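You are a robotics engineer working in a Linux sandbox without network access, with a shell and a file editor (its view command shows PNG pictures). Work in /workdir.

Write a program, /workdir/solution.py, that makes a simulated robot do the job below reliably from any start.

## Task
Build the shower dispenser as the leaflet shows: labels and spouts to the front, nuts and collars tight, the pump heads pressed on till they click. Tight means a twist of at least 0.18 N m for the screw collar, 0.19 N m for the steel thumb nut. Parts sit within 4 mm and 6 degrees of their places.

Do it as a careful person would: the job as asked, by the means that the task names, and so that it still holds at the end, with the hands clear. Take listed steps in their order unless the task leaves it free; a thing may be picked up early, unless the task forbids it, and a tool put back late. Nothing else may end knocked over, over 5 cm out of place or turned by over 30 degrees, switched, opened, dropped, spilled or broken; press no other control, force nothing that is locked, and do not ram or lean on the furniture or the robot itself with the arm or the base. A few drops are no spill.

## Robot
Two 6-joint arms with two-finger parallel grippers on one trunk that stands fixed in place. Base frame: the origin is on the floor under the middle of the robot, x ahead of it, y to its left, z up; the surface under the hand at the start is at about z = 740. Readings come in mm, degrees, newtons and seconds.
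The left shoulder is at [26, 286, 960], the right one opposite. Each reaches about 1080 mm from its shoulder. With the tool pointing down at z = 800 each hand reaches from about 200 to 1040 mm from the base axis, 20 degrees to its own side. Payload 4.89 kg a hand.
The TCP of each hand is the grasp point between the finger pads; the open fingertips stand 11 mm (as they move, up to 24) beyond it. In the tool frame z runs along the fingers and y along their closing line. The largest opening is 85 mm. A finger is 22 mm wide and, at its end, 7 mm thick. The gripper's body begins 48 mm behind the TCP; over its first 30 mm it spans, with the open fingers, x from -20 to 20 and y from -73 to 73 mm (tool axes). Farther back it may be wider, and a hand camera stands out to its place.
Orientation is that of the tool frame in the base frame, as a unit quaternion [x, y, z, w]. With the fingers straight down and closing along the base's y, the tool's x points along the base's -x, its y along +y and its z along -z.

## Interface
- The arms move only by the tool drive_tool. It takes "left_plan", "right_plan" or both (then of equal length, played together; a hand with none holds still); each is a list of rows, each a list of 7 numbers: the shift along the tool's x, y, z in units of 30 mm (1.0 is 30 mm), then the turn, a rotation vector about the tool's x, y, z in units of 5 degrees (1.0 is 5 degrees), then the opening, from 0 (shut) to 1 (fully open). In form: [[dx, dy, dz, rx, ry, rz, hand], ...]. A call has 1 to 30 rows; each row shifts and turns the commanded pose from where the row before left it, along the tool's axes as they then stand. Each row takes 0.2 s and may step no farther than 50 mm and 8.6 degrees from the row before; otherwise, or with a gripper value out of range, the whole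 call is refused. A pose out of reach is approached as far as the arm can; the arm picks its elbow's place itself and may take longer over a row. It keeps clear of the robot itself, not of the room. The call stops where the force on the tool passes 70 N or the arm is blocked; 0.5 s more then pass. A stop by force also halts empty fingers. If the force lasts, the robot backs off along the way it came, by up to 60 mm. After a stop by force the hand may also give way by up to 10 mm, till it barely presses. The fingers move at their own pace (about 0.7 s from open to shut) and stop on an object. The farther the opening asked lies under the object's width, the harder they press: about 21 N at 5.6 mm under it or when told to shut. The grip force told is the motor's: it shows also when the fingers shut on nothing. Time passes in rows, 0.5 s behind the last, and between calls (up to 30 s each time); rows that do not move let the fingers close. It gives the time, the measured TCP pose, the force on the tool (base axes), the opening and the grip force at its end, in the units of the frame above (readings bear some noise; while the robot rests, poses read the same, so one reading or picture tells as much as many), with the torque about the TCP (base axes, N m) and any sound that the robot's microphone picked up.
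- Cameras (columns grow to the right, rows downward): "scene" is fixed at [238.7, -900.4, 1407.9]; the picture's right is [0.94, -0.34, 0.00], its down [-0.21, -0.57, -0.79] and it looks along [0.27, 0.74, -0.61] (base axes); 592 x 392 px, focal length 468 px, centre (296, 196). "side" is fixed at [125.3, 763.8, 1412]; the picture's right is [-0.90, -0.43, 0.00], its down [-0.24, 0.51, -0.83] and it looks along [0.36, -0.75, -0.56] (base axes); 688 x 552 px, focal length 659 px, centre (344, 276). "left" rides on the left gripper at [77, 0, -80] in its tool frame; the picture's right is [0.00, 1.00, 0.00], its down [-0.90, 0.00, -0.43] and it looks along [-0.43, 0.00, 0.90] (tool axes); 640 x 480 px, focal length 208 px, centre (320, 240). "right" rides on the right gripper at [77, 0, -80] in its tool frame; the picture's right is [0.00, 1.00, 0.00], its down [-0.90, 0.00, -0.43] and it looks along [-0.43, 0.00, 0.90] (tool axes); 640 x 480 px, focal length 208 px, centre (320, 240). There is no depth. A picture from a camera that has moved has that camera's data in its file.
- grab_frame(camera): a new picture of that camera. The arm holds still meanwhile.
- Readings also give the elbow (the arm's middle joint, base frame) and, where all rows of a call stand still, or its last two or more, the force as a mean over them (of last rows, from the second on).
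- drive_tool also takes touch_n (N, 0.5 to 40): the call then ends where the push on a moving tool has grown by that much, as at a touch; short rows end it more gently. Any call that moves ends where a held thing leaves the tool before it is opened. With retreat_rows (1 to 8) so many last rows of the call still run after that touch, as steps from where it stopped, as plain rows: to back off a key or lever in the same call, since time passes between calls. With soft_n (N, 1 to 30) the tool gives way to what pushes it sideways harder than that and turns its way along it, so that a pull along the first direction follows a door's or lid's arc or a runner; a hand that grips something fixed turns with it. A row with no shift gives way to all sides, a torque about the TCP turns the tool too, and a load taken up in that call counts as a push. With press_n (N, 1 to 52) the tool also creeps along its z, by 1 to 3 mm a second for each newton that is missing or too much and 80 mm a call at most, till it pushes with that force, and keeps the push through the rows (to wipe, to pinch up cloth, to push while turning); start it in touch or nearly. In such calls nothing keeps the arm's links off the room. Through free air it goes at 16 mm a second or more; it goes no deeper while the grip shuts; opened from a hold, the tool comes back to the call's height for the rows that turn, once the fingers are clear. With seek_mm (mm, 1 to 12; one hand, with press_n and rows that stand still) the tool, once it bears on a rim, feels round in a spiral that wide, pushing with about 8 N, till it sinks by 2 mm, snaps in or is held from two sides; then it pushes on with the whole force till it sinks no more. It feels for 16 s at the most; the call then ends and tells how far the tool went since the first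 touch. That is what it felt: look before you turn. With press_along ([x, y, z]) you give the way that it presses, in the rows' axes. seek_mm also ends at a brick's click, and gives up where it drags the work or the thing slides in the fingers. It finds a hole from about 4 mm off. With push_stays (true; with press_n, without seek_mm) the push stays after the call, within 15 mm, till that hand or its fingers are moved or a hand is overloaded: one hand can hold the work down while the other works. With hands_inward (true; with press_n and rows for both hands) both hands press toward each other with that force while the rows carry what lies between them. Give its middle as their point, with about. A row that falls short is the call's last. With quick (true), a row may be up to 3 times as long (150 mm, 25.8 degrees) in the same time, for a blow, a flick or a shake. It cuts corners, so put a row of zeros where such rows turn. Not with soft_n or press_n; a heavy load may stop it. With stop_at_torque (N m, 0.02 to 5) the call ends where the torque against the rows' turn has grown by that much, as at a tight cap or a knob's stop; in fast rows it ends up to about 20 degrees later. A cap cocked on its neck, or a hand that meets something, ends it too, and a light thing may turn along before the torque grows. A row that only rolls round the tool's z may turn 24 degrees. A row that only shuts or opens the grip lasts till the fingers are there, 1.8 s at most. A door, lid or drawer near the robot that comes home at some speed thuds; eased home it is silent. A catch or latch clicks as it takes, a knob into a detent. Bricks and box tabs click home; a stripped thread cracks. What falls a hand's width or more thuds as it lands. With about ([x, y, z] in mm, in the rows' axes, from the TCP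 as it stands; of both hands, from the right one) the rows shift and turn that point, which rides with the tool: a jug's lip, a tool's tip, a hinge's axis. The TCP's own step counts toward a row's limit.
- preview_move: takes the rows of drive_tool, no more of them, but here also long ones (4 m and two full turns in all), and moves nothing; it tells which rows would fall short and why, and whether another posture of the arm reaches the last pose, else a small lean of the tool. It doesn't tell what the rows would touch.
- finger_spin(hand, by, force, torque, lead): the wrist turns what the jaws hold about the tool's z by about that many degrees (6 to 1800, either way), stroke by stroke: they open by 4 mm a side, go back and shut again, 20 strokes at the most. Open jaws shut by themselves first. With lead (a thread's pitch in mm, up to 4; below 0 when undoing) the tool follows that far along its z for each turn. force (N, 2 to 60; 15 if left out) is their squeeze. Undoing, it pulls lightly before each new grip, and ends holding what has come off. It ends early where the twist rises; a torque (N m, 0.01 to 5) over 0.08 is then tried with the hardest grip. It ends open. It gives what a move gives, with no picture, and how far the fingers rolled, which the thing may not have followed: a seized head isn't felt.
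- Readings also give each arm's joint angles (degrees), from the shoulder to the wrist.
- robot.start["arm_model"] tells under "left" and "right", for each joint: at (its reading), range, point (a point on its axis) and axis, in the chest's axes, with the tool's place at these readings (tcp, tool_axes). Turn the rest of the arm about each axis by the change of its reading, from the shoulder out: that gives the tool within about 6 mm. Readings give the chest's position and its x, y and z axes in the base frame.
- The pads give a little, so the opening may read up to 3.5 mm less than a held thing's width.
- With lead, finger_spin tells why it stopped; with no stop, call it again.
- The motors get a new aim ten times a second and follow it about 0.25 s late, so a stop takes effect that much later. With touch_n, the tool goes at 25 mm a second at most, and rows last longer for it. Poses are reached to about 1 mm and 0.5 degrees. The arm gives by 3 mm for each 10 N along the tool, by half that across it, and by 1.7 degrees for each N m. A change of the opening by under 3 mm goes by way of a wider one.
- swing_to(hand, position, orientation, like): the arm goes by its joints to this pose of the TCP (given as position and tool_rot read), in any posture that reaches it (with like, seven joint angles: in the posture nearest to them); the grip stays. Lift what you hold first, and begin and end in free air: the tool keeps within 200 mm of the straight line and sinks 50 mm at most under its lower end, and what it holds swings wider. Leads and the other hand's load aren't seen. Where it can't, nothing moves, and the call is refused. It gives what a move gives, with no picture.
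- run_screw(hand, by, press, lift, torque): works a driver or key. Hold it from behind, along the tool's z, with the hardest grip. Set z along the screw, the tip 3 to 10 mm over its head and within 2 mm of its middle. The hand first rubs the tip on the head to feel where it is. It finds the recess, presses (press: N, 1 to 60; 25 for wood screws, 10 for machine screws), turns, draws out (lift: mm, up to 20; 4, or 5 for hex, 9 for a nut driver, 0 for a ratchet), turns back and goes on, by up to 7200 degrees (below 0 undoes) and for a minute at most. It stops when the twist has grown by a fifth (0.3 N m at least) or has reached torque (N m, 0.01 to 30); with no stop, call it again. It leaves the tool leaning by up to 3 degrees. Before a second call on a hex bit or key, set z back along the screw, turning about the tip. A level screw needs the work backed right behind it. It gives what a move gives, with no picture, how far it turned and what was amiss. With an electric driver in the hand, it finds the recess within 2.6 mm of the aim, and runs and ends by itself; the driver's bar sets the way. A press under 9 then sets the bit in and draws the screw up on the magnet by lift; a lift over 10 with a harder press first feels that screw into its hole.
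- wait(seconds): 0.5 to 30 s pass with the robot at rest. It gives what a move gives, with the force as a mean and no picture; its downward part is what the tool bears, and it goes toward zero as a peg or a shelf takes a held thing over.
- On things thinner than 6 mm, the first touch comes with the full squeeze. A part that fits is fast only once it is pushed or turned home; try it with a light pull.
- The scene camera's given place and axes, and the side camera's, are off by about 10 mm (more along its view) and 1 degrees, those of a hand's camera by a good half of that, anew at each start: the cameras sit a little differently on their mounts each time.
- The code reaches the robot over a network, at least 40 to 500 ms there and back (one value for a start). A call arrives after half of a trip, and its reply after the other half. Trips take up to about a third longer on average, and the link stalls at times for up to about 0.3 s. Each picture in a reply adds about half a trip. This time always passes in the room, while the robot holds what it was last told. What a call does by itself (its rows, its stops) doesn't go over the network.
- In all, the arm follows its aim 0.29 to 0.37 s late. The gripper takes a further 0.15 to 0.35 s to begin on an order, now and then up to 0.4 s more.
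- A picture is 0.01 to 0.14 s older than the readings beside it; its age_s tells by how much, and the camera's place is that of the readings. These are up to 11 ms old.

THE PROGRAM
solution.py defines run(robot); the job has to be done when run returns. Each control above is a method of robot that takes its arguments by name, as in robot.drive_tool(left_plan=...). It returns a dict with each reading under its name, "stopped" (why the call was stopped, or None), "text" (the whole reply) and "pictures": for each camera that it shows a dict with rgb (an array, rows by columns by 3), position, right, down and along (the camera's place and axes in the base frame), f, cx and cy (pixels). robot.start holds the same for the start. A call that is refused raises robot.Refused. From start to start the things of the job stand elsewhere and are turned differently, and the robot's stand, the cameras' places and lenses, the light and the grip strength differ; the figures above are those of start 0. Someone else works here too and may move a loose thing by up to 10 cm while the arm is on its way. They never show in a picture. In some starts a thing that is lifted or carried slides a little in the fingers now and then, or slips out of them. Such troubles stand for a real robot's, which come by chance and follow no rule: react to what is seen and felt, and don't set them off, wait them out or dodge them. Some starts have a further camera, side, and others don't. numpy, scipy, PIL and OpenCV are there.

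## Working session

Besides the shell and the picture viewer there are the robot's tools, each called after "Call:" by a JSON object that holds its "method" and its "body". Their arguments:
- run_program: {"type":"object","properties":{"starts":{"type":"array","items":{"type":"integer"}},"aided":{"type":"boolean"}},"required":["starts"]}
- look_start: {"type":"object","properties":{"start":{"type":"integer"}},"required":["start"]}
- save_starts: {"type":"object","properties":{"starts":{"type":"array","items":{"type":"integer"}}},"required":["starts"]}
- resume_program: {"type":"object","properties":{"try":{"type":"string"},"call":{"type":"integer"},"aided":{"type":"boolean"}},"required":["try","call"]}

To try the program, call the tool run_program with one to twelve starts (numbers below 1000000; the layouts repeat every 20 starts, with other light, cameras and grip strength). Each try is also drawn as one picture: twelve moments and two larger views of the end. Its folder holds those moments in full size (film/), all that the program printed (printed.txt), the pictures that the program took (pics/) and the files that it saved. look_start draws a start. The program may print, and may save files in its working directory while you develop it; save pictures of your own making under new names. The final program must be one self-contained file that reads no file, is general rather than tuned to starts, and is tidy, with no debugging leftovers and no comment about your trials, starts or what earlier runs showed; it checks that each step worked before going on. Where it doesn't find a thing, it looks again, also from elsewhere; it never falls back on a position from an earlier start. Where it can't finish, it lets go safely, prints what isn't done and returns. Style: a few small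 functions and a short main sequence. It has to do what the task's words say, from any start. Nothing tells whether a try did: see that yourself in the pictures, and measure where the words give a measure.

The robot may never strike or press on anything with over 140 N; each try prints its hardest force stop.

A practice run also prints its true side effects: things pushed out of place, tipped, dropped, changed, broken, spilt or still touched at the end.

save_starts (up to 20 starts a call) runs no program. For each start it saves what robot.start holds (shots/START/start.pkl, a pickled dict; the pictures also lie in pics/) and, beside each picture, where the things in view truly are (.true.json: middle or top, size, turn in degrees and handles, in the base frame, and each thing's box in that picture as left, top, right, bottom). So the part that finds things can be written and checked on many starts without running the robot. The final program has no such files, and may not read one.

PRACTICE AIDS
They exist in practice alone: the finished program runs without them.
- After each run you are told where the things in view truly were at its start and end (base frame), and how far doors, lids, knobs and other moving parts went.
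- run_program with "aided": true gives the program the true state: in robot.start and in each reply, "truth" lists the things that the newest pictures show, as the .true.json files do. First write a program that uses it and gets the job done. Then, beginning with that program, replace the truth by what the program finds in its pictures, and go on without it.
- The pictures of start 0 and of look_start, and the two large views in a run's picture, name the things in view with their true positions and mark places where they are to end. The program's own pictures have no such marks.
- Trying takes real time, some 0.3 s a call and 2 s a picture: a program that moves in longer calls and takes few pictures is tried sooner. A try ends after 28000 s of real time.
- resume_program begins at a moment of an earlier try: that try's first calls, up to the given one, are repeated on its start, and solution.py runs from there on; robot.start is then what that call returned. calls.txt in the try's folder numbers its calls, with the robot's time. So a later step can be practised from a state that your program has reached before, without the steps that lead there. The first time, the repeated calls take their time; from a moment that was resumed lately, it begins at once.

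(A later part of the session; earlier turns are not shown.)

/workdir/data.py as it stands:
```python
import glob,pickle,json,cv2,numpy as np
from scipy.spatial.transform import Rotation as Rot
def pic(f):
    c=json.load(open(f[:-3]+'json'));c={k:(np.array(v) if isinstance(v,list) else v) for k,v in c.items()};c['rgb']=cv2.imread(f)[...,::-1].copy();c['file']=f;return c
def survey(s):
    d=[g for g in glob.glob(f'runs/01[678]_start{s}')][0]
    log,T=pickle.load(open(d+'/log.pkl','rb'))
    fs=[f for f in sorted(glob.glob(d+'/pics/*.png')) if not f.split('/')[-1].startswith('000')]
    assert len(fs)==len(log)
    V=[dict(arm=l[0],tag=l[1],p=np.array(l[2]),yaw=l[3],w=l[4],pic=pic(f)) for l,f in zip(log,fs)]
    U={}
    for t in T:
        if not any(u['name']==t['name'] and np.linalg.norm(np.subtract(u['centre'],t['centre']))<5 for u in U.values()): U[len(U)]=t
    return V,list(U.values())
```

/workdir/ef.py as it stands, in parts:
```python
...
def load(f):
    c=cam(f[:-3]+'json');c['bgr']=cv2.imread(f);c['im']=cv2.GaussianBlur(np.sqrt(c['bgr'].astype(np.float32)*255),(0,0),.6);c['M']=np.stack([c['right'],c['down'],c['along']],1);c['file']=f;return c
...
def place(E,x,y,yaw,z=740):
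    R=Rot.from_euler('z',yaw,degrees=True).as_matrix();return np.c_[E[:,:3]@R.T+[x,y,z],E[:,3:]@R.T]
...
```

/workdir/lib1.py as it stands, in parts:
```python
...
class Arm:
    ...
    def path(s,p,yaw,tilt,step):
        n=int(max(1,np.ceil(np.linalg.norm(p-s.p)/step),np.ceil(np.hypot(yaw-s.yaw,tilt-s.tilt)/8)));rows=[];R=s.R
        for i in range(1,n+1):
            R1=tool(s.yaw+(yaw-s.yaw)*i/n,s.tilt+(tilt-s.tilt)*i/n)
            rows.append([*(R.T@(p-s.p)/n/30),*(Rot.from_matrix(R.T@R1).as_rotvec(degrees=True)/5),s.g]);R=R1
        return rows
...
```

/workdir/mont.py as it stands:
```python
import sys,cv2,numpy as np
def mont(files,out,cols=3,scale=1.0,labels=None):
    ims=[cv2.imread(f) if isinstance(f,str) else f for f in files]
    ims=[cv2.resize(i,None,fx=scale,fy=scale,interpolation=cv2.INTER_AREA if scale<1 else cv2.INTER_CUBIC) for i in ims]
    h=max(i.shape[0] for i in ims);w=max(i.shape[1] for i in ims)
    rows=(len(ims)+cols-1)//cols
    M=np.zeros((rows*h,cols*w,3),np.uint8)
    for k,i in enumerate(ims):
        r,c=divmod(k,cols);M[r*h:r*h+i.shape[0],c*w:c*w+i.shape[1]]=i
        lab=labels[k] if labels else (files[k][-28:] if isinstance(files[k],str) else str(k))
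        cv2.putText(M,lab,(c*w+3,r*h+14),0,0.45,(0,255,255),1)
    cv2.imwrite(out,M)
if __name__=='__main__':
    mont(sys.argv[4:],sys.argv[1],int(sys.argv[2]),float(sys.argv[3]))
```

View /workdir/v/a.png

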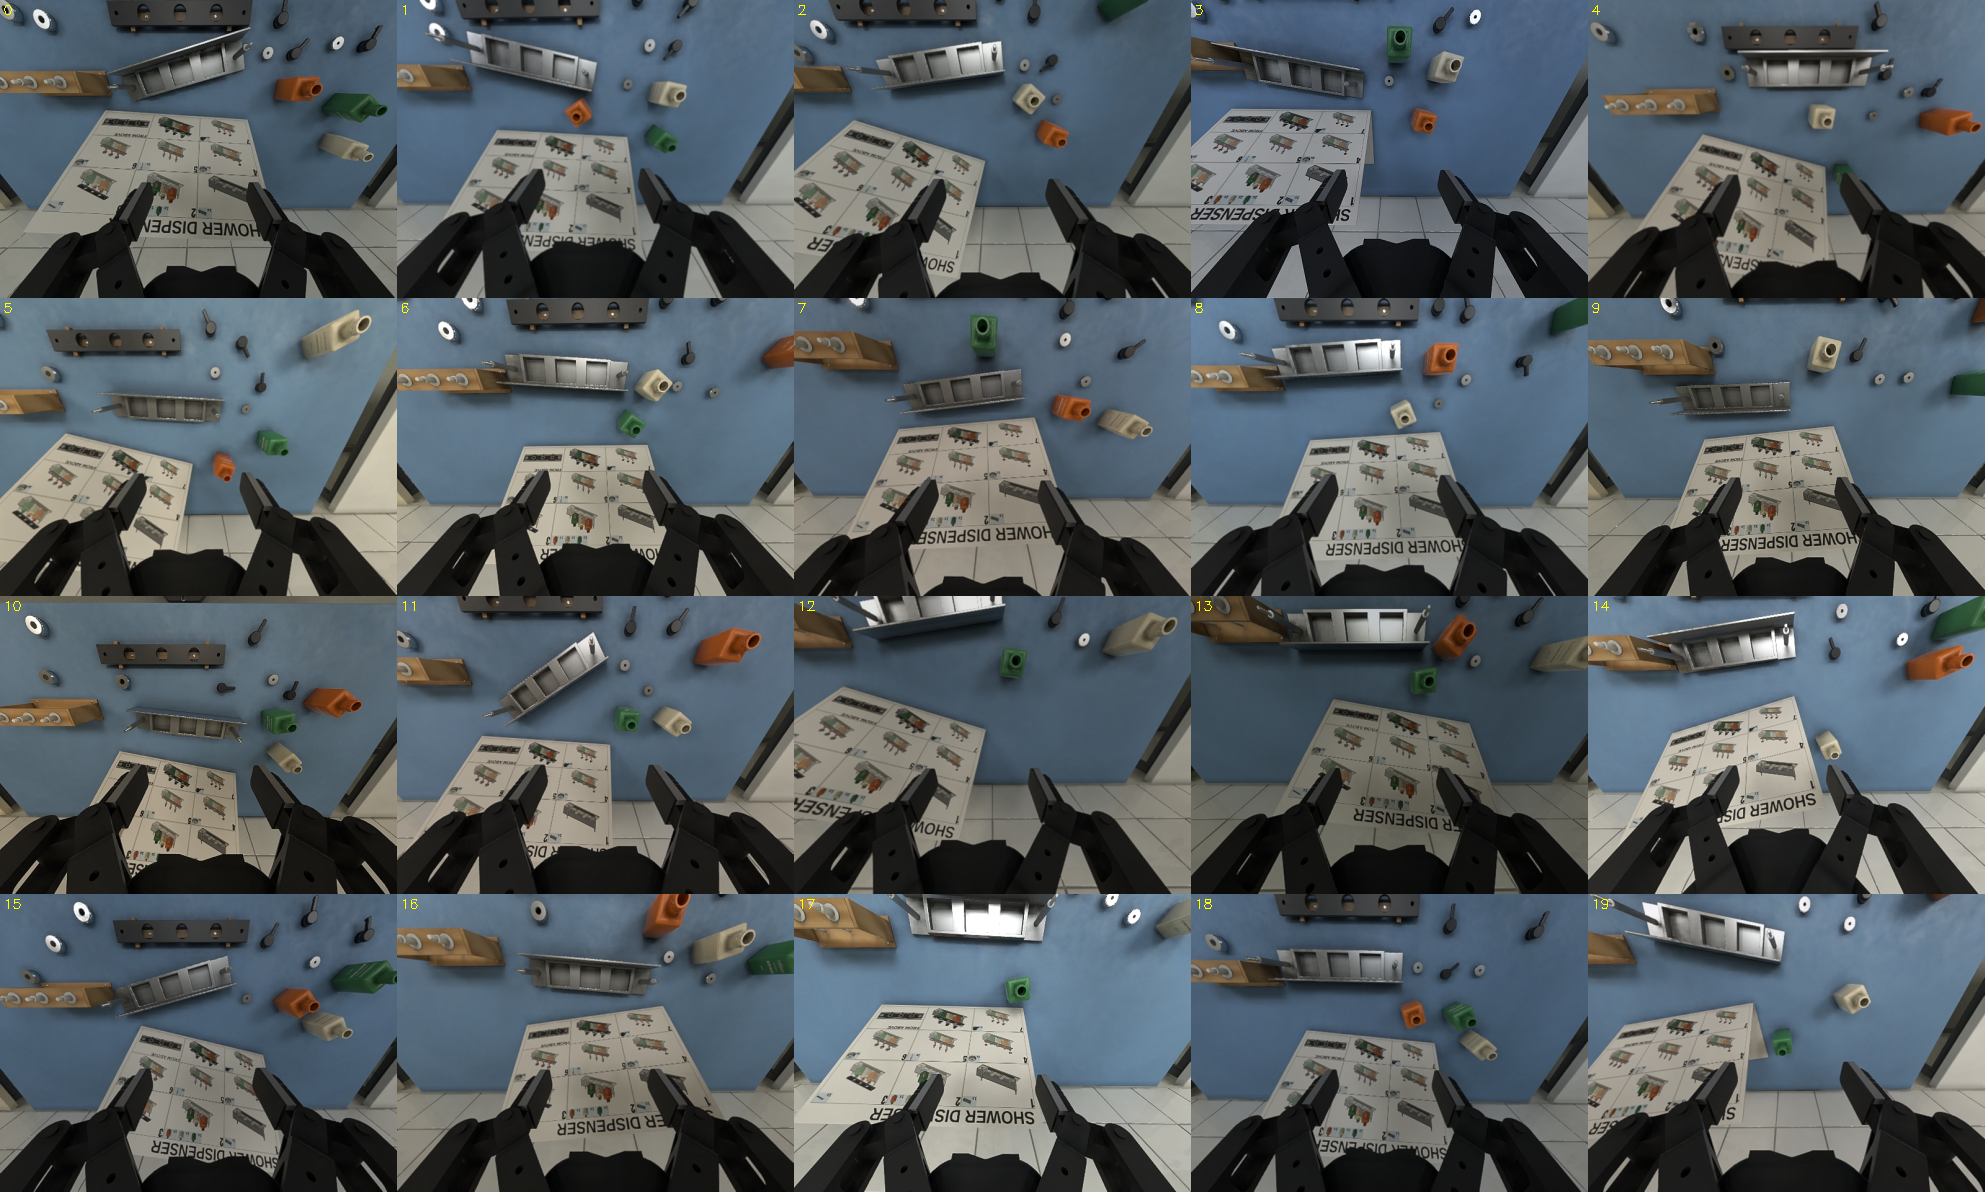

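```bash
cd /workdir; python3 - <<'EOF'
from data import *
from mont import mont
import pickle
ims=[]
for s in range(20):
    st=pickle.load(open(f'shots/{s}/start.pkl','rb'))
    for n,c in st['pictures'].items():
        if n not in('side','scene'): continue
        for a in('left','right'):
            p=np.array(st[a+'_position'])+[-20,0,70];d=p-c['position'];w=d@c['along'];u=c['cx']+c['f']*(d@c['right'])/w;v=c['cy']+c['f']*(d@c['down'])/w
            r=int(130*c['f']/w)
            if r<u<c['rgb'].shape[1]-r and r<v<c['rgb'].shape[0]-r:
                im=c['rgb'][int(v)-r:int(v)+r,int(u)-r:int(u)+r,::-1];im=(255*(im/255)**.55).astype(np.uint8)
                ims.append((r,cv2.resize(im,(400,400),interpolation=cv2.INTER_CUBIC),s,n,a,np.round(c['along'],2)))
ims.sort(key=lambda t:-t[0]);print([(i[0],)+i[2:] for i in ims[:8]])
mont([i[1] for i in ims[:8]],'v/a.png',4)
EOF
```

```text
[(144, 5, 'side', 'left', array([ 0.06, -0.59, -0.8 ])), (111, 0, 'side', 'left', array([ 0.36, -0.75, -0.56])), (110, 2, 'side', 'right', array([ 0.13, -0.03, -0.99])), (106, 16, 'scene', 'left', array([ 0.41, -0.66, -0.63])), (100, 5, 'scene', 'right', array([ 0.56,  0.26, -0.78])), (99, 19, 'side', 'right', array([ 0.27, -0.  , -0.96])), (98, 9, 'side', 'left', array([-0.42, -0.41, -0.81])), (94, 1, 'side', 'left', array([ 0.36, -0.03, -0.93]))]
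```

View /workdir/v/a.png

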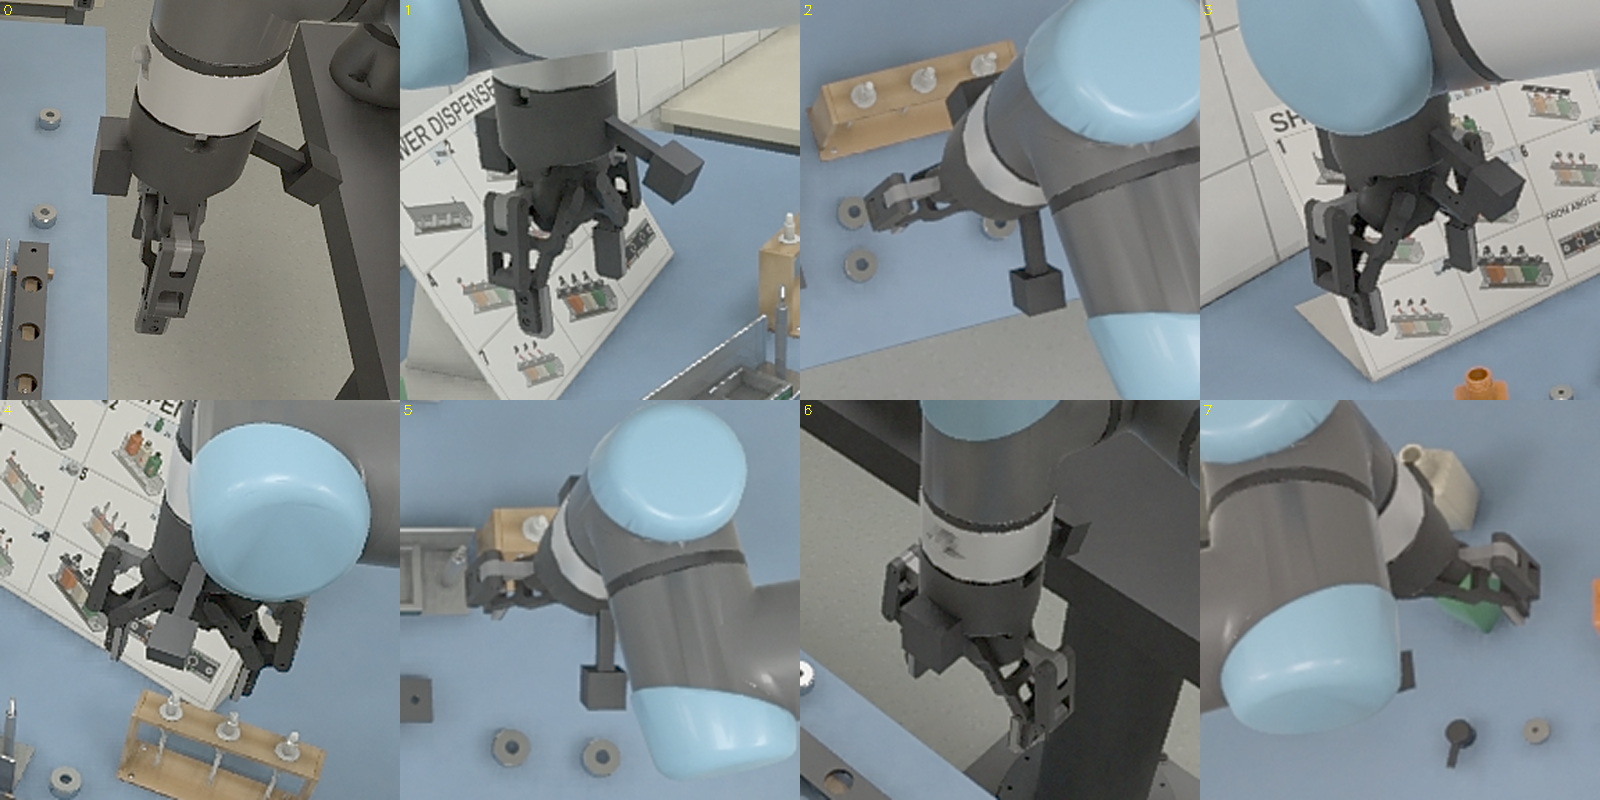

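```bash
cd /workdir; python3 - <<'EOF'
from data import *
from mont import mont
ims=[]
for s,o in((20,0),(20,12),(14,0),(14,12),(5,0),(18,12)):
    V,T=survey(s);m=np.max([v['pic']['rgb'] for v in V[o:o+8]],0)
    if len(ims)<4: full=m
    m=(255*(m/255)**.6).astype(np.uint8)[...,::-1]
    ims.append(cv2.resize(m[230:400,130:510],None,fx=2.4,fy=2.4,interpolation=cv2.INTER_CUBIC))
mont(ims,'v/a.png',2)
EOF
```

```text
(no output)
```

View /workdir/v/a.png

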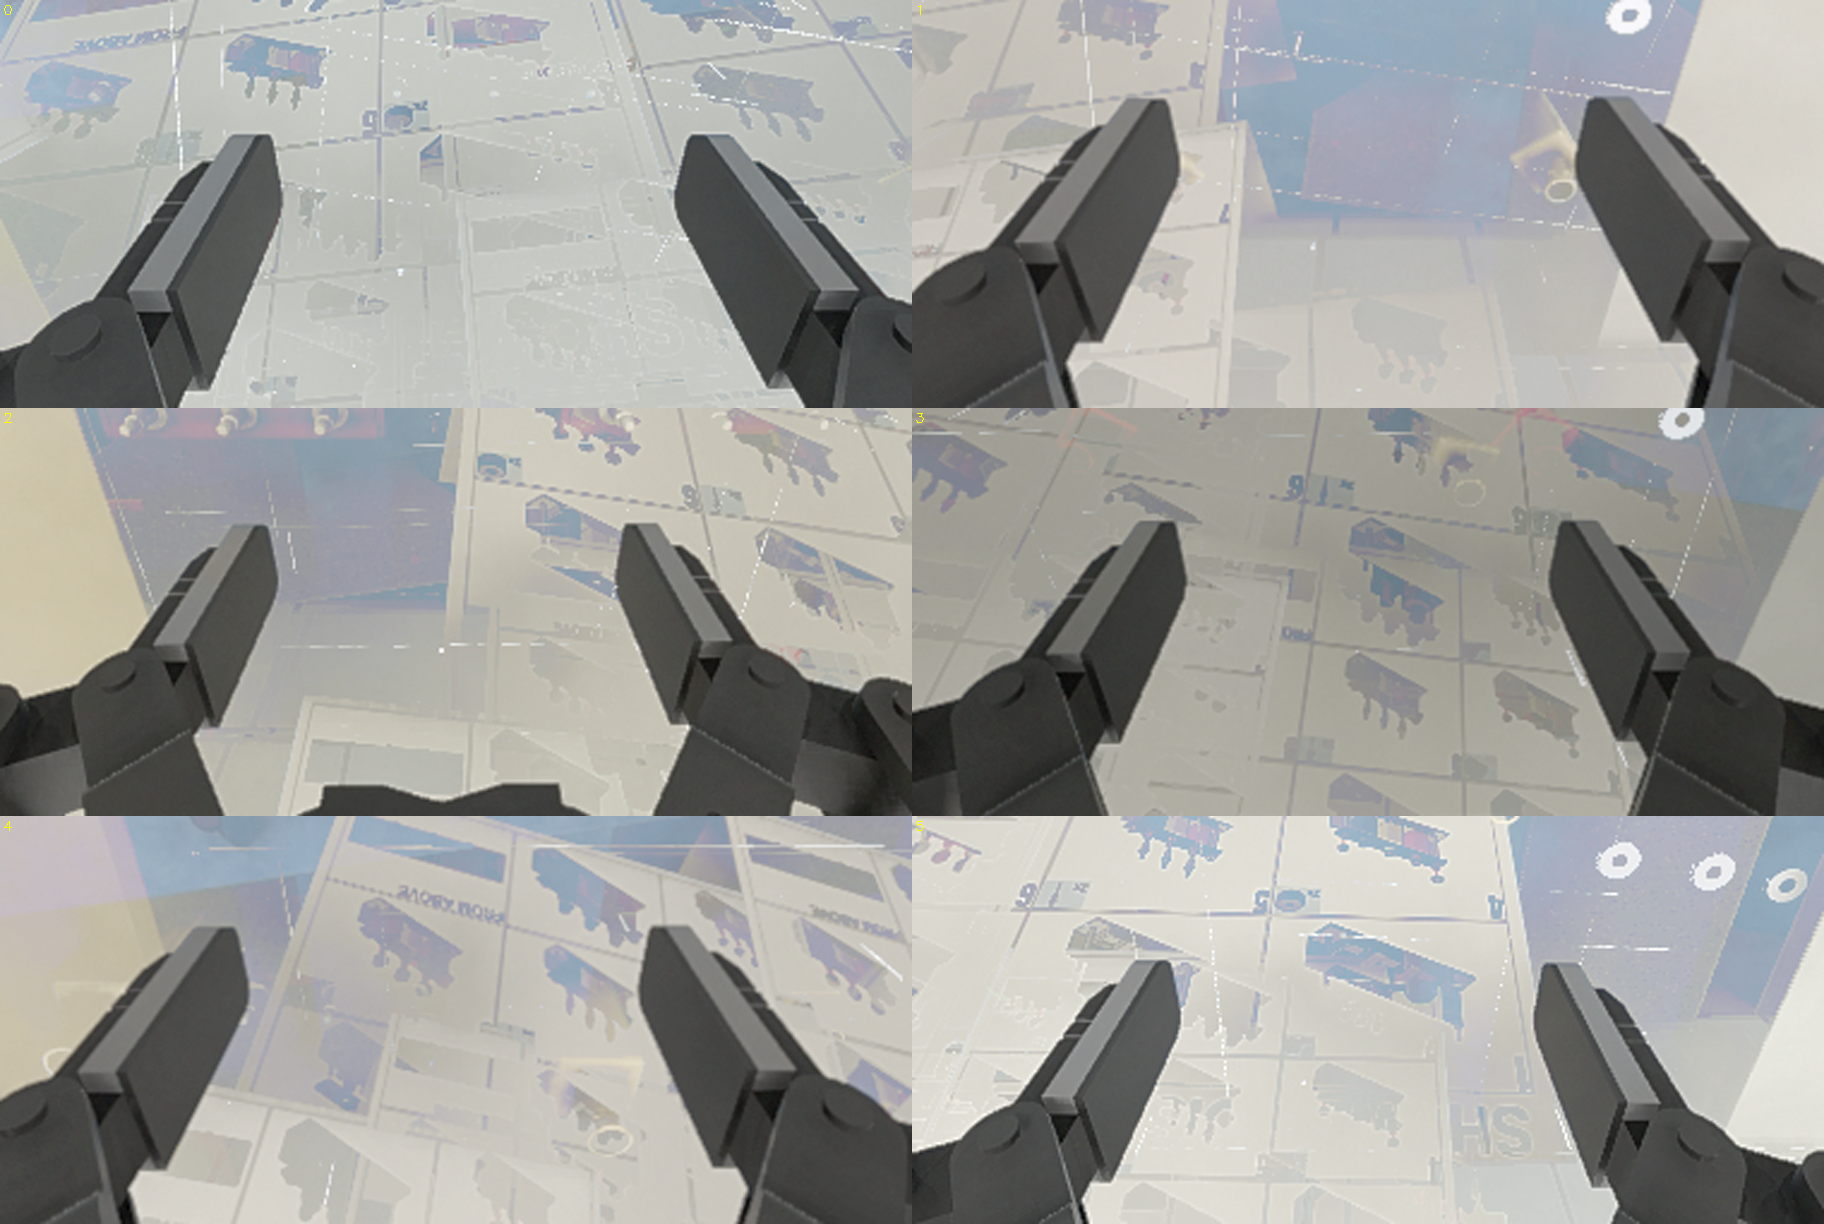

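```bash
cd /workdir; cat > cal0.py <<'EOF'
from data import *
from scipy.optimize import least_squares
def tips(pics):
    m=np.max([p['rgb'].max(2) for p in pics],0).astype(np.float32)
    m=cv2.GaussianBlur(m,(0,0),.7)
    dark=(m<.5*np.median(m[200:330,280:360])).astype(np.uint8);dark[:200]=0
    n,lab=cv2.connectedComponents(cv2.morphologyEx(dark,cv2.MORPH_OPEN,np.ones((3,3))))
    keep=np.isin(lab,lab[-1][lab[-1]>0]);O=[]
    for a,b in((170,320),(320,470)):
        v,u=np.nonzero(keep[:,a:b]);k=v<=v.min()+2;O.append((a+u[k].mean(),v.min()-.5))
    return np.array(O)
M=np.array([[0,1,0],[-.9028,0,-.4301],[-.4301,0,.9028]]).T
def mount(uv,P=np.array([[10.5,-45.5,11],[10.5,45.5,11]])):
    def r(h):
        q=(P-[77,0,-80])@M-h;return (q[:,:2]/q[:,2:]*208.3+[319.5,239.5]-uv).ravel()
    return least_squares(r,np.zeros(3)).x
if __name__=='__main__':
    H={}
    for s in range(1,21):
        V,T=survey(s)
        for o in(0,12):
            uv=tips([v['pic'] for v in V[o:o+8]]);h=mount(uv);H[s,V[o]['arm']]=np.r_[h,0,0,0];print(s,V[o]['arm'],uv.round(1).tolist(),h.round(1))
    pickle.dump(H,open('H0.pkl','wb'))
EOF
python3 cal0.py | awk 'NR%3==1'; python3 - <<'EOF'
import sys;sys.path.insert(0,'/workdir')
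from data import *
H=pickle.load(open('H0.pkl','rb'))
S={}
for s in range(1,21):
    V,T=survey(s)
    for v in V:
        c=v['pic'];M=np.stack([c['right'],c['down'],c['along']],1);eye=c['position']+M@H[s,v['arm']][:3]
        im=c['rgb'].astype(float);top=im[:275].reshape(-1,3);tab=np.median(top[(top[:,2]>1.25*top[:,0])&(top[:,2]>40)],0)
        S.setdefault('tabraw',[]).append(tab)
        for t in T:
            n=t['name'];R=Rot.from_euler('z',t['yaw'],degrees=True).as_matrix();o=np.r_[t['centre'][:2],740]
            if 'bottle' in n: P=[(a*17,b*17,85) for a in(-1,1) for b in(-1,1)]
            elif 'nut' in n: P=[(7,0,14),(-7,0,14),(0,7,14),(0,-7,14)]
            elif 'collar' in n: P=[(11,0,18),(-11,0,18),(0,11,18),(0,-11,18)]
            elif 'head' in n: P=[(0,11.7,20)]
            elif 'bar' in n: P=[(39,0,20),(-39,0,20),(110,0,20),(-110,0,20)]
            elif 'bracket' in n: P=[(39,0,26),(-39,0,26)]
            else: P=[(9,0,103),(-9,0,103),(0,9,103),(0,-9,103)]
            for nn,P in[(n,P)]+([('wood',[(22,0,101),(-22,0,101)])] if n=='pump' else [('shadow',[(40,0,0)])] if 'bottle' in n else []):
                q=(np.array(P)@R.T+o-eye)@M;uv=q[:,:2]/q[:,2:]*c['f']+[319.5,239.5]
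                if (q[:,2]>0).all() and (uv>5).all() and (uv<[635,240]).all() and np.linalg.norm((o-eye)[:2])<220:
                    S.setdefault(nn,[]).append(np.median(im[uv[:,1].round().astype(int),uv[:,0].round().astype(int)],0)/tab)
print('table raw',np.percentile(S.pop('tabraw'),[0,50,100],0).round(0).tolist())
for n,a in S.items():
    a=np.log(np.array(a));f=np.c_[a[:,0]-a[:,1],a[:,2]-a[:,1],a[:,1]]
    print(f'{n:28s}{len(a):4d}',*[np.percentile(f[:,k],[2,10,50,90,98]).round(2) for k in range(3)])
EOF
```

```text
1 right [[232.2, 284.5], [400.9, 284.5]] [ 1.6 -3.4 -1.7]
2 left [[229.5, 272.5], [396.7, 271.5]] [ 3.5  3.2 -2.6]
4 right [[212.8, 295.5], [417.7, 297.5]] [ 1.9 -4.4 18.3]
5 left [[237.3, 281.5], [415.6, 279.5]] [-3.5 -0.   4.4]
7 right [[224.8, 275.5], [419.5, 276.5]] [-1.2  3.8 13.4]
8 left [[220.3, 292.5], [402.4, 294.5]] [ 4.1 -6.1  6.7]
10 right [[217.4, 283.5], [398.4, 282.5]] [ 5.8 -1.   6. ]
11 left [[230.2, 272.5], [413.4, 272.5]] [-1.1  4.5  7.3]
13 right [[229.3, 285.5], [393.8, 287.5]] [ 4.4 -5.1 -4.4]
14 left [[235.7, 276.5], [404.3, 276.5]] [-0.3  0.9 -1.7]
16 right [[210.1, 273.5], [403.7, 274.5]] [ 5.9  4.7 12.8]
17 left [[241.8, 283.5], [412.7, 281.5]] [-4.1 -2.  -0.2]
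19 right [[231.8, 284.5], [406.7, 283.5]] [ 0.1 -2.3  2.4]
20 left [[231.3, 271.5], [416.2, 270.5]] [-2.1  5.4  8.2]
table raw [[54.0, 70.0, 80.0], [83.0, 104.0, 124.0], [118.0, 149.0, 175.0]]
screw collar                 365 [0.16 0.2  0.23 0.25 0.26] [-0.31 -0.28 -0.24 -0.16 -0.14] [-0.4  -0.36 -0.21  0.75  0.93]
pump                         117 [0.23 0.24 0.26 0.32 0.37] [-0.37 -0.31 -0.25 -0.22 -0.22] [-0.06  0.06  0.22  0.34  0.41]
wood                         159 [0.36 0.43 0.5  0.52 0.53] [-0.67 -0.66 -0.6  -0.48 -0.39] [-0.22 -0.17 -0.09  0.05  0.19]
dispenser bracket            141 [0.21 0.22 0.23 0.24 0.25] [-0.28 -0.27 -0.24 -0.19 -0.17] [-0.34 -0.28 -0.14  0.45  0.67]
lock bar                     179 [0.2  0.21 0.22 0.24 0.25] [-0.24 -0.22 -0.2  -0.18 -0.17] [-1.03 -0.99 -0.76 -0.41 -0.36]
pump head                    430 [0.19 0.21 0.23 0.26 0.28] [-0.26 -0.23 -0.2  -0.17 -0.16] [-1.27 -1.19 -0.93 -0.3  -0.05]
steel thumb nut              249 [0.17 0.21 0.23 0.24 0.25] [-0.28 -0.27 -0.22 -0.18 -0.15] [-0.27 -0.2  -0.09  0.49  0.83]
orange shampoo bottle         83 [0.77 0.8  0.86 0.9  0.93] [-1.24 -1.12 -1.   -0.8  -0.69] [-0.36 -0.32 -0.25 -0.16 -0.07]
shadow                       282 [-0.65 -0.05  0.01  0.72  1.09] [-1.93 -0.85 -0.01  0.01  0.02] [-1.18 -0.67 -0.24 -0.03  0.37]
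green body wash bottle        56 [-0.36 -0.35 -0.31 -0.22 -0.2 ] [-0.67 -0.65 -0.61 -0.55 -0.52] [-0.24 -0.2  -0.1  -0.05 -0.03]
cream conditioner bottle      70 [0.26 0.27 0.28 0.29 0.3 ] [-0.38 -0.37 -0.35 -0.33 -0.32] [0.23 0.28 0.38 0.45 0.48]<stdin>:26: RuntimeWarning: divide by zero encountered in log
```

```bash
mkdir -p /workdir/src; cd /workdir; cat > src/a_shapes.py <<'EOF'
"""Builds the shower dispenser: bottles, lock bar, thumb nuts, pumps, collars, pump heads.

Everything is found with the two hand cameras, by fitting the parts' known shapes to the
edges in the pictures. Units: mm, degrees, N, N m. A pose is a 4 x 4 matrix in the base frame.
"""
import cv2
import numpy as np
from scipy.optimize import least_squares
from scipy.spatial.transform import Rotation

TABLE = 740.0


# ---------------------------------------------------------------- poses

def frame(x=0.0, y=0.0, z=0.0, yaw=0.0):
    return nudge([x, y, z, 0, 0, yaw])


def nudge(step):
    """The pose made of a shift and a rotation vector."""
    pose = np.eye(4)
    pose[:3, :3] = Rotation.from_rotvec(step[3:], degrees=True).as_matrix()
    pose[:3, 3] = step[:3]
    return pose


def apply(pose, points):
    return np.asarray(points, float) @ pose[:3, :3].T + pose[:3, 3]


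def yaw_of(pose):
    return np.degrees(np.arctan2(-pose[0, 1], pose[1, 1]))


def tilt_of(pose):
    return np.degrees(np.arccos(min(1.0, abs(pose[2, 2]))))


def wrap(angle, period=360):
    return (angle + period / 2) % period - period / 2


def apart(a, b):
    """The level distance between two poses."""
    return np.linalg.norm(a[:2, 3] - b[:2, 3])


inv = np.linalg.inv


# ---------------------------------------------------------------- shapes
# An edge is a list of samples, each a point and a second one a little farther along it.
# A part's frame has its origin in the middle of its foot; its front looks along -y.

def line(a, b, pitch=6.0):
    a, b = np.array(a, float), np.array(b, float)
    length = np.linalg.norm(b - a)
    count = max(2, round(length / pitch))
    points = a + (b - a) * np.linspace(0, 1, count + 2)[1:-1, None]
    return np.stack([points, points + (b - a) / length * 0.1], 1)


def ring(radius, z, x=0.0):
    angles = np.linspace(0, 2 * np.pi, int(10 + 1.5 * radius), endpoint=False)[:, None] + [0, 0.01]
    return np.stack([x + radius * np.cos(angles), radius * np.sin(angles), z + 0 * angles], -1)


def rect(x0, x1, y0, y1, z, pitch=6.0):
    corners = [(x0, y0, z), (x1, y0, z), (x1, y1, z), (x0, y1, z)]
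    return np.vstack([line(corners[i - 1], corners[i], pitch) for i in range(4)])


def uprights(xs, ys, z0, z1):
    return np.vstack([line((x, y, z0), (x, y, z1), 8) for x in xs for y in ys])


def block(x0, x1, y0, y1, z0, z1, corner=0.0):
    return [(x0 + x1) / 2, (y0 + y1) / 2, (z0 + z1) / 2, (x1 - x0) / 2, (y1 - y0) / 2, (z1 - z0) / 2, corner]


def rod(radius, z0, z1, x=0.0):
    return block(x - radius, x + radius, -radius, radius, z0, z1, radius)


class Shape:
    """marks: level edges to search for; edges: further ones to fit; face: points of known
    colour; solids: upright blocks and rods; flanks: rods whose outline is fitted too."""

    def __init__(self, marks, face, solids, edges=(), flanks=()):
        self.marks = np.vstack(marks)
        self.edges = np.vstack([*marks, *edges])
        self.face = np.array(face, float).reshape(-1, 3)
        self.solids = np.array([*solids, *flanks], float)
        self.flanks = flanks

    def outline(self, eye):
        """All edge samples as seen from eye."""
        edges = [self.edges]
        for x, y, z, radius, _, half, _ in self.flanks:
            toward = np.arctan2(eye[1] - y, eye[0] - x)
            spread = np.arccos(radius / max(radius, np.hypot(eye[0] - x, eye[1] - y)))
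            for angle in (toward - spread, toward + spread):
                foot = np.array([x + radius * np.cos(angle), y + radius * np.sin(angle), z])
                edges.append(line(foot - [0, 0, half], foot + [0, 0, half], max(3.0, half / 5)))
        return np.vstack(edges)

    def distance(self, points):
        """How far each point lies outside the solids."""
        solids = self.solids
        out = abs(points[..., None, :] - solids[:, :3]) - solids[:, 3:6]
        flat = out[..., :2] + solids[:, 6:]
        flat = np.linalg.norm(np.maximum(flat, 0), axis=-1) + np.minimum(flat.max(-1), 0) - solids[:, 6]
        high = out[..., 2]
        return (np.hypot(np.maximum(flat, 0), np.maximum(high, 0)) + np.minimum(np.maximum(flat, high), 0)).min(-1)


def dots(radius, z):
    return ring(radius, z)[::2, 0]


POCKETS, STUDS = (-78.0, 0.0, 78.0), (-137.0, 137.0)
SHAPES = {
    'bracket': Shape(
        marks=[*(rect(x - 26, x + 26, -26, 26, 26, 10) for x in POCKETS), line((-158, 34, 63), (158, 34, 63), 10),
               *(line((x, -32, 8), (x, 32, 8), 10) for x in (-158, 158))],
        edges=[line((-158, 36, 63), (158, 36, 63), 12), line((-158, -32, 8), (-112, -32, 8)),
               line((112, -32, 8), (158, -32, 8)), uprights((-158, 158), (32,), 8, 63),
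               *(ring(6, 93, x) for x in STUDS)],
        face=[(x, y, 26) for x in (-108, -39, 39, 108) for y in (-20, 0, 20)],
        solids=[block(-158, 158, -32, 36, 0, 8), block(-112, 112, -32, 32, 0, 26), block(-158, 158, 32, 36, 0, 63)],
        flanks=[rod(radius, z0, z1, x) for x in STUDS for radius, z0, z1 in ((6, 8, 93), (3, 93, 117.5))]),
    'bottle': Shape(
        marks=[ring(8, 112.5), ring(12, 112.5), rect(-24, 24, -24, 24, 84)],
        edges=[rect(-24.3, 24.3, -24.3, 24.3, 0.7), uprights((-23.8, 23.8), (-23.8, 23.8), 4, 81)],
        face=[*dots(10, 112.5), *dots(19, 85)],
        solids=[block(-25, 25, -25, 25, 0, 85, 4), rod(12, 85, 112.5)]),
    'bar': Shape(
        marks=[rect(-153, 153, -20, 20, 8, 8), *(ring(14, 8, x) for x in POCKETS), *(ring(3.4, 8, x) for x in STUDS)],
        edges=[rect(-153, 153, -20, 20, 0, 8)],
        face=[(x, y, 8) for x in (-146, -115, -39, 39, 115, 146) for y in (-12, 12)],
        solids=[block(-153, 153, -20, 20, 0, 8)]),
    'nut': Shape(marks=[ring(12.1, 14), ring(2.9, 14)], face=dots(7.5, 14), solids=[rod(12.5, 0, 14)]),
    'collar': Shape(marks=[ring(16.2, 18), ring(6.45, 18)], face=dots(11.5, 18), solids=[rod(16.5, 0, 18)]),
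    'pump': Shape(
        marks=[ring(12, 95), ring(4, 122)], edges=[ring(6, 113)], face=dots(9, 95), solids=[rod(12, 93, 95)],
        flanks=[rod(2.5, 0, 55), rod(7, 65, 93), rod(6, 95, 113), rod(4, 113, 122)]),
    'head': Shape(
        marks=[ring(11.7, 20), rect(-3.5, 3.5, -35.6, -13, 18.5, 3)[:-7]],
        edges=[ring(12, 0), rect(-3.5, 3.5, -35.6, -13, 13, 3)],
        face=[*dots(7, 20), *((0, -y, 18.5) for y in range(15, 35, 2))],
        solids=[block(-3.5, 3.5, -35.6, 0, 13, 18.5)], flanks=[rod(12, 0, 20)]),
}
EOF
cat > src/b_vision.py <<'EOF'


# ---------------------------------------------------------------- pictures

# log(red / green) and log(blue / green) against the table's colour, and how far they stray
COLOURS = {'orange': (0.86, -1.0, 0.35), 'cream': (0.28, -0.36, 0.09), 'green': (-0.31, -0.61, 0.3),
           'grey': (0.23, -0.23, 0.13), 'wood': (0.5, -0.6, 0.18)}


class Thing:
    def __init__(self, kind, pose, colour='grey'):
        self.kind, self.pose, self.colour, self.shape = kind, pose, colour, SHAPES[kind]

    def distance(self, points):
        return self.shape.distance(apply(inv(self.pose), points))


def fingertip(width):
    """How far the fingertips stand beyond the TCP at this opening."""
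    return 0.92 * np.sqrt(57.15 ** 2 - (width / 2 - 4.93) ** 2) - 28.6


def finger(width):
    """Corners of the finger on the +y side, from its tip to its knuckle, in the tool frame."""
    y, z = width / 2, fingertip(width)
    rungs = [(11, y, y + 7.5, z), (11, y, y + 15, z - 18), (14, y, y + 32, z - 42), (20, y, 73, -55)]
    return np.array([[(side * x, across, height) for side in (-1, 1) for across in (inner, outer)]
                     for x, inner, outer, height in rungs])


class View:
    """A hand camera's picture; mount corrects the camera's given place."""

    def __init__(self, picture, mount, tool, width):
        self.given = np.eye(4)
        self.given[:3] = np.column_stack([picture[key] for key in ('right', 'down', 'along', 'position')])
        self.focal, self.centre = picture['f'], np.array([picture['cx'], picture['cy']]) - 0.5
        self.remount(mount)
        rgb = picture['rgb'].astype(np.float32) + 2
        blue = rgb[(rgb[..., 2] > 1.28 * rgb[..., 0]) & (rgb[..., 2] > 35)]
        rgb /= np.median(blue if len(blue) > 500 else rgb.reshape(-1, 3), axis=0)
        self.image = cv2.GaussianBlur(100 * np.sqrt(rgb), (0, 0), 0.6)
        self.chroma = 2 * np.log(self.image[..., ::2] / self.image[..., 1:2])
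        self.free = np.ones(rgb.shape[:2], np.float32)
        self.free[385:] = 0
        for side in (-1, 1):
            corners = self.project(apply(tool, finger(width) * [1, side, 1]))
            for link in zip(corners, corners[1:]):
                cv2.fillConvexPoly(self.free, cv2.convexHull(np.vstack(link).round().astype(np.int32)), 0)
        self.free = cv2.erode(self.free, np.ones((5, 5)), borderValue=0)

    def remount(self, mount):
        pose = self.given @ nudge(mount)
        self.eye, self.to_camera = pose[:3, 3], inv(pose)

    def project(self, points):
        local = apply(self.to_camera, points)
        return local[..., :2] / np.maximum(local[..., 2:], 1.0) * self.focal + self.centre

    def likeness(self, colour):
        *chroma, spread = COLOURS[colour]
        return np.exp(-0.5 * ((self.chroma - np.float32(chroma)) ** 2).sum(-1) / spread ** 2)

    def sees(self, points, things):
        """Which points neither the fingers nor these things hide."""
        seen = sample(self.free, self.project(points)[None])[0] > 0.99
        rays = self.eye - points
        rays /= np.linalg.norm(rays, axis=1, keepdims=True)
        march = points[:, None] + rays[:, None] * np.r_[1.5, 3, 5, 7, 10:150:5][:, None]
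        for thing in things:
            near = seen & (thing.distance(march[:, ::5].reshape(-1, 3)).reshape(len(points), -1).min(1) < 25)
            seen[near] = thing.distance(march[near]).min(1) > -0.3
        return seen

    def match(self, edges, reach):
        """For each edge sample: the strongest edge within reach pixels across it, the way
        across, and whether there is one."""
        ends = self.project(edges)
        at, along = ends[:, 0], ends[:, 1] - ends[:, 0]
        along /= np.linalg.norm(along, axis=1, keepdims=True) + 1e-9
        across = along[:, ::-1] * [-1, 1]
        offsets = np.arange(-reach - 0.5, reach + 0.51, 0.25)
        path = at[:, None] + across[:, None] * offsets[:, None]
        profile = sum(sample(self.image, path + along[:, None] * side, cv2.BORDER_REPLICATE) for side in (-1, 0, 1)) / 3
        slope = np.linalg.norm(profile[:, 4:] - profile[:, :-4], axis=2)
        before, here, after = slope[:, :-2], slope[:, 1:-1], slope[:, 2:]
        peaks = here * (here >= before) * (here > after)
        best = np.arange(len(at)), (peaks * np.exp(-0.5 * (offsets[3:-3] / reach) ** 2)).argmax(1)
        offset = offsets[3:-3][best[1]] + 0.125 * ((before - after) / (before - 2 * here + after - 1e-6))[best]
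        found = peaks[best] > 4
        return at + across * (offset * found)[:, None], across, found


def sample(image, pixels, border=cv2.BORDER_CONSTANT):
    return cv2.remap(image, pixels.astype(np.float32), None, cv2.INTER_LINEAR, borderMode=border)


def scan(shape, colour, views, around, reach, yaws=(0,), count=3, cell=2.0):
    """The poses, level with around and within reach of it, where the shape's marks and
    colour show best in the views. Gives (score, pose), the best first."""
    half = np.ceil(np.broadcast_to(reach, 2) / cell).astype(int)
    pad = int(np.linalg.norm(shape.marks[:, 0, :2], axis=1).max() / cell) + 2
    grid = np.stack(np.meshgrid(*(np.arange(-n - pad, n + pad + 1) * cell for n in half), indexing='ij'), -1)
    likeness = [view.likeness(colour) for view in views]
    lines, tints = {}, {}
    for z in {*shape.marks[:, 0, 2], *shape.face[:, 2]}:
        plane = apply(around, np.dstack([grid, np.full(grid.shape[:2], z)]))
        line_sum, tint_sum, weights = 0j, 0.0, 1e-3
        for view, like in zip(views, likeness):
            pixels = view.project(plane)
            weight = sample(view.free, pixels) * (300 / np.linalg.norm(plane - view.eye, axis=2)) ** 4
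            flat = cv2.GaussianBlur(sample(view.image, pixels, cv2.BORDER_REPLICATE), (0, 0), 0.6)
            doubled = ((np.gradient(flat, axis=0) + 1j * np.gradient(flat, axis=1)) ** 2).sum(-1)
            line_sum = line_sum - weight * doubled / (abs(doubled) + 20)
            tint_sum, weights = tint_sum + weight * sample(like, pixels), weights + weight
        lines[z], tints[z] = (line_sum / (weights + 0.1)).astype(np.complex64), np.float32(tint_sum / weights)

    def under(layers, point):
        i, j = np.rint(point[:2] / cell).astype(int) + pad
        return layers[point[2]][i:i + 2 * half[0] + 1, j:j + 2 * half[1] + 1]

    best, best_yaw = np.zeros((2, *(2 * half + 1)), np.float32)
    for yaw in yaws:
        turn = frame(yaw=yaw)
        marks = apply(turn, shape.marks)
        ways = np.exp(-2j * np.angle((marks[:, 1] - marks[:, 0]) @ [1, 1j, 0])).astype(np.complex64)
        score = sum(under(lines, point) * way for point, way in zip(marks[:, 0], ways)).real / len(ways)
        score *= sum(under(tints, point) for point in apply(turn, shape.face)) / len(shape.face)
        best_yaw[score > best] = yaw
        best = np.maximum(best, score)
    found = []
    for _ in range(count):
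        i, j = np.unravel_index(best.argmax(), best.shape)
        found.append((float(best[i, j]), around @ frame(*((i, j) - half) * cell, 0, best_yaw[i, j])))
        cv2.circle(best, (int(j), int(i)), int(20 / cell), 0, -1)
    return found


ON_TABLE = (10, 10, 0, 0, 0, 20)


def fit(thing, views, others=(), slack=ON_TABLE, about=None, reaches=(3, 2, 1.5, 1.2), mount=None):
    """Moves the thing till its edges lie on those in the views, and tells what share of them
    does. slack is how far it may shift and turn along the axes of about, its own if left out.
    A mount, if given, is refined in place along with it."""
    start, about = thing.pose, thing.pose if about is None else about
    slack = np.r_[slack, (0,) * 6 if mount is None else (3, 3, 3, 1, 1, 1)]
    step, loose, given = np.zeros(12), slack > 0, np.copy(mount)

    def settle(values):
        step[loose] = values
        thing.pose = about @ nudge(step[:6]) @ inv(about) @ start
        if mount is not None:
            mount[:] = given + step[6:]
            for view in views:
                view.remount(mount)

    def misfit(values):
        settle(values)
        gaps = [((view.project(apply(thing.pose, points)) - at) * across).sum(1) for view, points, at, across in pairs]
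        return np.concatenate([*gaps, values / slack[loose]])

    for reach in reaches:
        pairs, total = [], 0
        for view in views:
            edges = thing.shape.outline(apply(inv(thing.pose), view.eye))
            edges = edges[view.sees(apply(thing.pose, edges[:, 0]), [thing, *others])]
            if len(edges):
                at, across, found = view.match(apply(thing.pose, edges), reach)
                pairs.append((view, edges[found, 0], at[found], across[found]))
                total += len(edges)
        if total < 10:
            return 0.0
        gaps = misfit(least_squares(misfit, step[loose], loss='cauchy', f_scale=max(0.3, reach / 4), max_nfev=12).x)
    return (abs(gaps[:-loose.sum()]) < 0.7).sum() / total


def rough_mount(pictures):
    """The camera's shift on its mount, from where its open fingertips show in all pictures."""
    bright = cv2.GaussianBlur(np.max([picture['rgb'].max(2) for picture in pictures], 0), (0, 0), 0.7)
    dark = np.uint8(bright < 0.5 * np.median(bright[200:330, 280:360]))
    _, labels = cv2.connectedComponents(cv2.morphologyEx(dark, cv2.MORPH_OPEN, np.ones((3, 3))))
    hand = np.isin(labels, labels[-1]) & (labels > 0)
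    tips = []
    for first in (170, 320):
        rows, columns = np.nonzero(hand[230:, first:first + 150])
        tips.append((first + columns[rows <= rows.min() + 2].mean(), 229.5 + rows.min()))
    seen = (np.array(tips) + 0.5 - [pictures[0]['cx'], pictures[0]['cy']]) / pictures[0]['f']
    span, true = seen[1, 0] - seen[0, 0], np.array([0.0, 20.9, 110.8])
    return np.r_[true - np.r_[seen.mean(0), 1] * 91 / span, 0, 0, 0]
EOF
cat > build.sh <<'EOF'
#!/bin/bash
cd /workdir; cat src/[a-z]_*.py > sol.py
EOF
chmod +x build.sh; ./build.sh
cat > tv.py <<'EOF'
from data import *
import sol as S, time
from mont import mont
def toolof(pic):
    M=np.array([[0,1,0],[-.9028,0,-.4301],[-.4301,0,.9028]]).T
    C=np.eye(4);C[:3,:3]=M;C[:3,3]=[77,0,-80]
    G=np.eye(4);G[:3]=np.column_stack([pic[k] for k in('right','down','along','position')]);return G@np.linalg.inv(C)
def true_things(T):
    O=[]
    for t in T:
        n=t['name'];k=[k for k in('bracket','bottle','bar','nut','collar','head','pump','leaflet') if k in n][0]
        P=S.frame(*t['centre'][:2],t['foot_top_z'][0],t['yaw'])
        if k=='head': P=P@S.frame(0,11.7)
        if k=='bracket': P=P@S.frame(0,-2)
        if k in S.SHAPES: O.append(S.Thing(k,P,n.split()[0] if k=='bottle' else 'grey'))
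    return O
def overlay(view,rgb,things,focus=None,others=(),size=480):
    U=[];
    for t in things:
        E=S.apply(t.pose,t.shape.outline(S.apply(S.inv(t.pose),view.eye))[:,0]);E=E[view.sees(E,[t,*others])];U.append(view.project(E))
    U=np.vstack(U)
    if not len(U): return None
    a=np.maximum(U.min(0)-12,0).astype(int);b=(U.max(0)+12).astype(int);im=rgb[a[1]:b[1],a[0]:b[0],::-1]
    z=min(size/im.shape[1],size*.75/im.shape[0]);im=cv2.resize((255*(im/255)**.7).astype(np.uint8),None,fx=z,fy=z,interpolation=cv2.INTER_CUBIC)
    for q in U: cv2.circle(im,tuple(((q-a+.5)*z).astype(int).tolist()),1,(0,0,255),-1)
    return im
if __name__=='__main__':
    H={}
    for s in range(1,21):
        V,T=survey(s);TT=true_things(T);bar0=[t for t in TT if t.kind=='bar'][0]
        for o in(0,12):
            t0=time.time();m=S.rough_mount([v['pic'] for v in V[o:o+8]]);m0=m.copy()
            vs=[S.View(v['pic'],m,toolof(v['pic']),v['w']) for v in V[o:o+8]]
            sc,p=S.scan(S.SHAPES['bar'],'grey',vs[:4],S.frame(550,0,752),(250,250),np.arange(-110,-69,2),1)[0]
            bar=S.Thing('bar',p);q=S.fit(bar,vs,[t for t in TT if t.kind in('bracket','bottle')],mount=m,reaches=(4,3,2,1.5,1.2,1.2))
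            H[s,V[o]['arm']]=m
            print(s,V[o]['arm'][0],f'{sc:.2f} q {q:.2f}',(m-m0).round(2),(bar.pose[:2,3]-bar0.pose[:2,3]).round(2),round(S.yaw_of(bar.pose)-S.yaw_of(bar0.pose),2),f'{time.time()-t0:.1f}s')
    pickle.dump(H,open('H1.pkl','wb'))
EOF
python3 tv.py
```

```text
Traceback (most recent call last):
  File "/workdir/tv.py", line 34, in <module>
    sc,p=S.scan(S.SHAPES['bar'],'grey',vs[:4],S.frame(550,0,752),(250,250),np.arange(-110,-69,2),1)[0]
         ~~~~~~^^^^^^^^^^^^^^^^^^^^^^^^^^^^^^^^^^^^^^^^^^^^^^^^^^^^^^^^^^^^^^^^^^^^^^^^^^^^^^^^^^^^
  File "/workdir/sol.py", line 280, in scan
    score = sum(under(lines, point) * way for point, way in zip(marks[:, 0], ways)).real / len(ways)
            ~~~^^^^^^^^^^^^^^^^^^^^^^^^^^^^^^^^^^^^^^^^^^^^^^^^^^^^^^^^^^^^^^^^^^^^
  File "/workdir/sol.py", line 280, in <genexpr>
    score = sum(under(lines, point) * way for point, way in zip(marks[:, 0], ways)).real / len(ways)
                ~~~~~^^^^^^^^^^^^^^
  File "/workdir/sol.py", line 273, in under
    return layers[point[2]][i:i + 2 * half[0] + 1, j:j + 2 * half[1] + 1]
           ~~~~~~^^^^^^^^^^
KeyError: np.float64(7.999999999999999)
```

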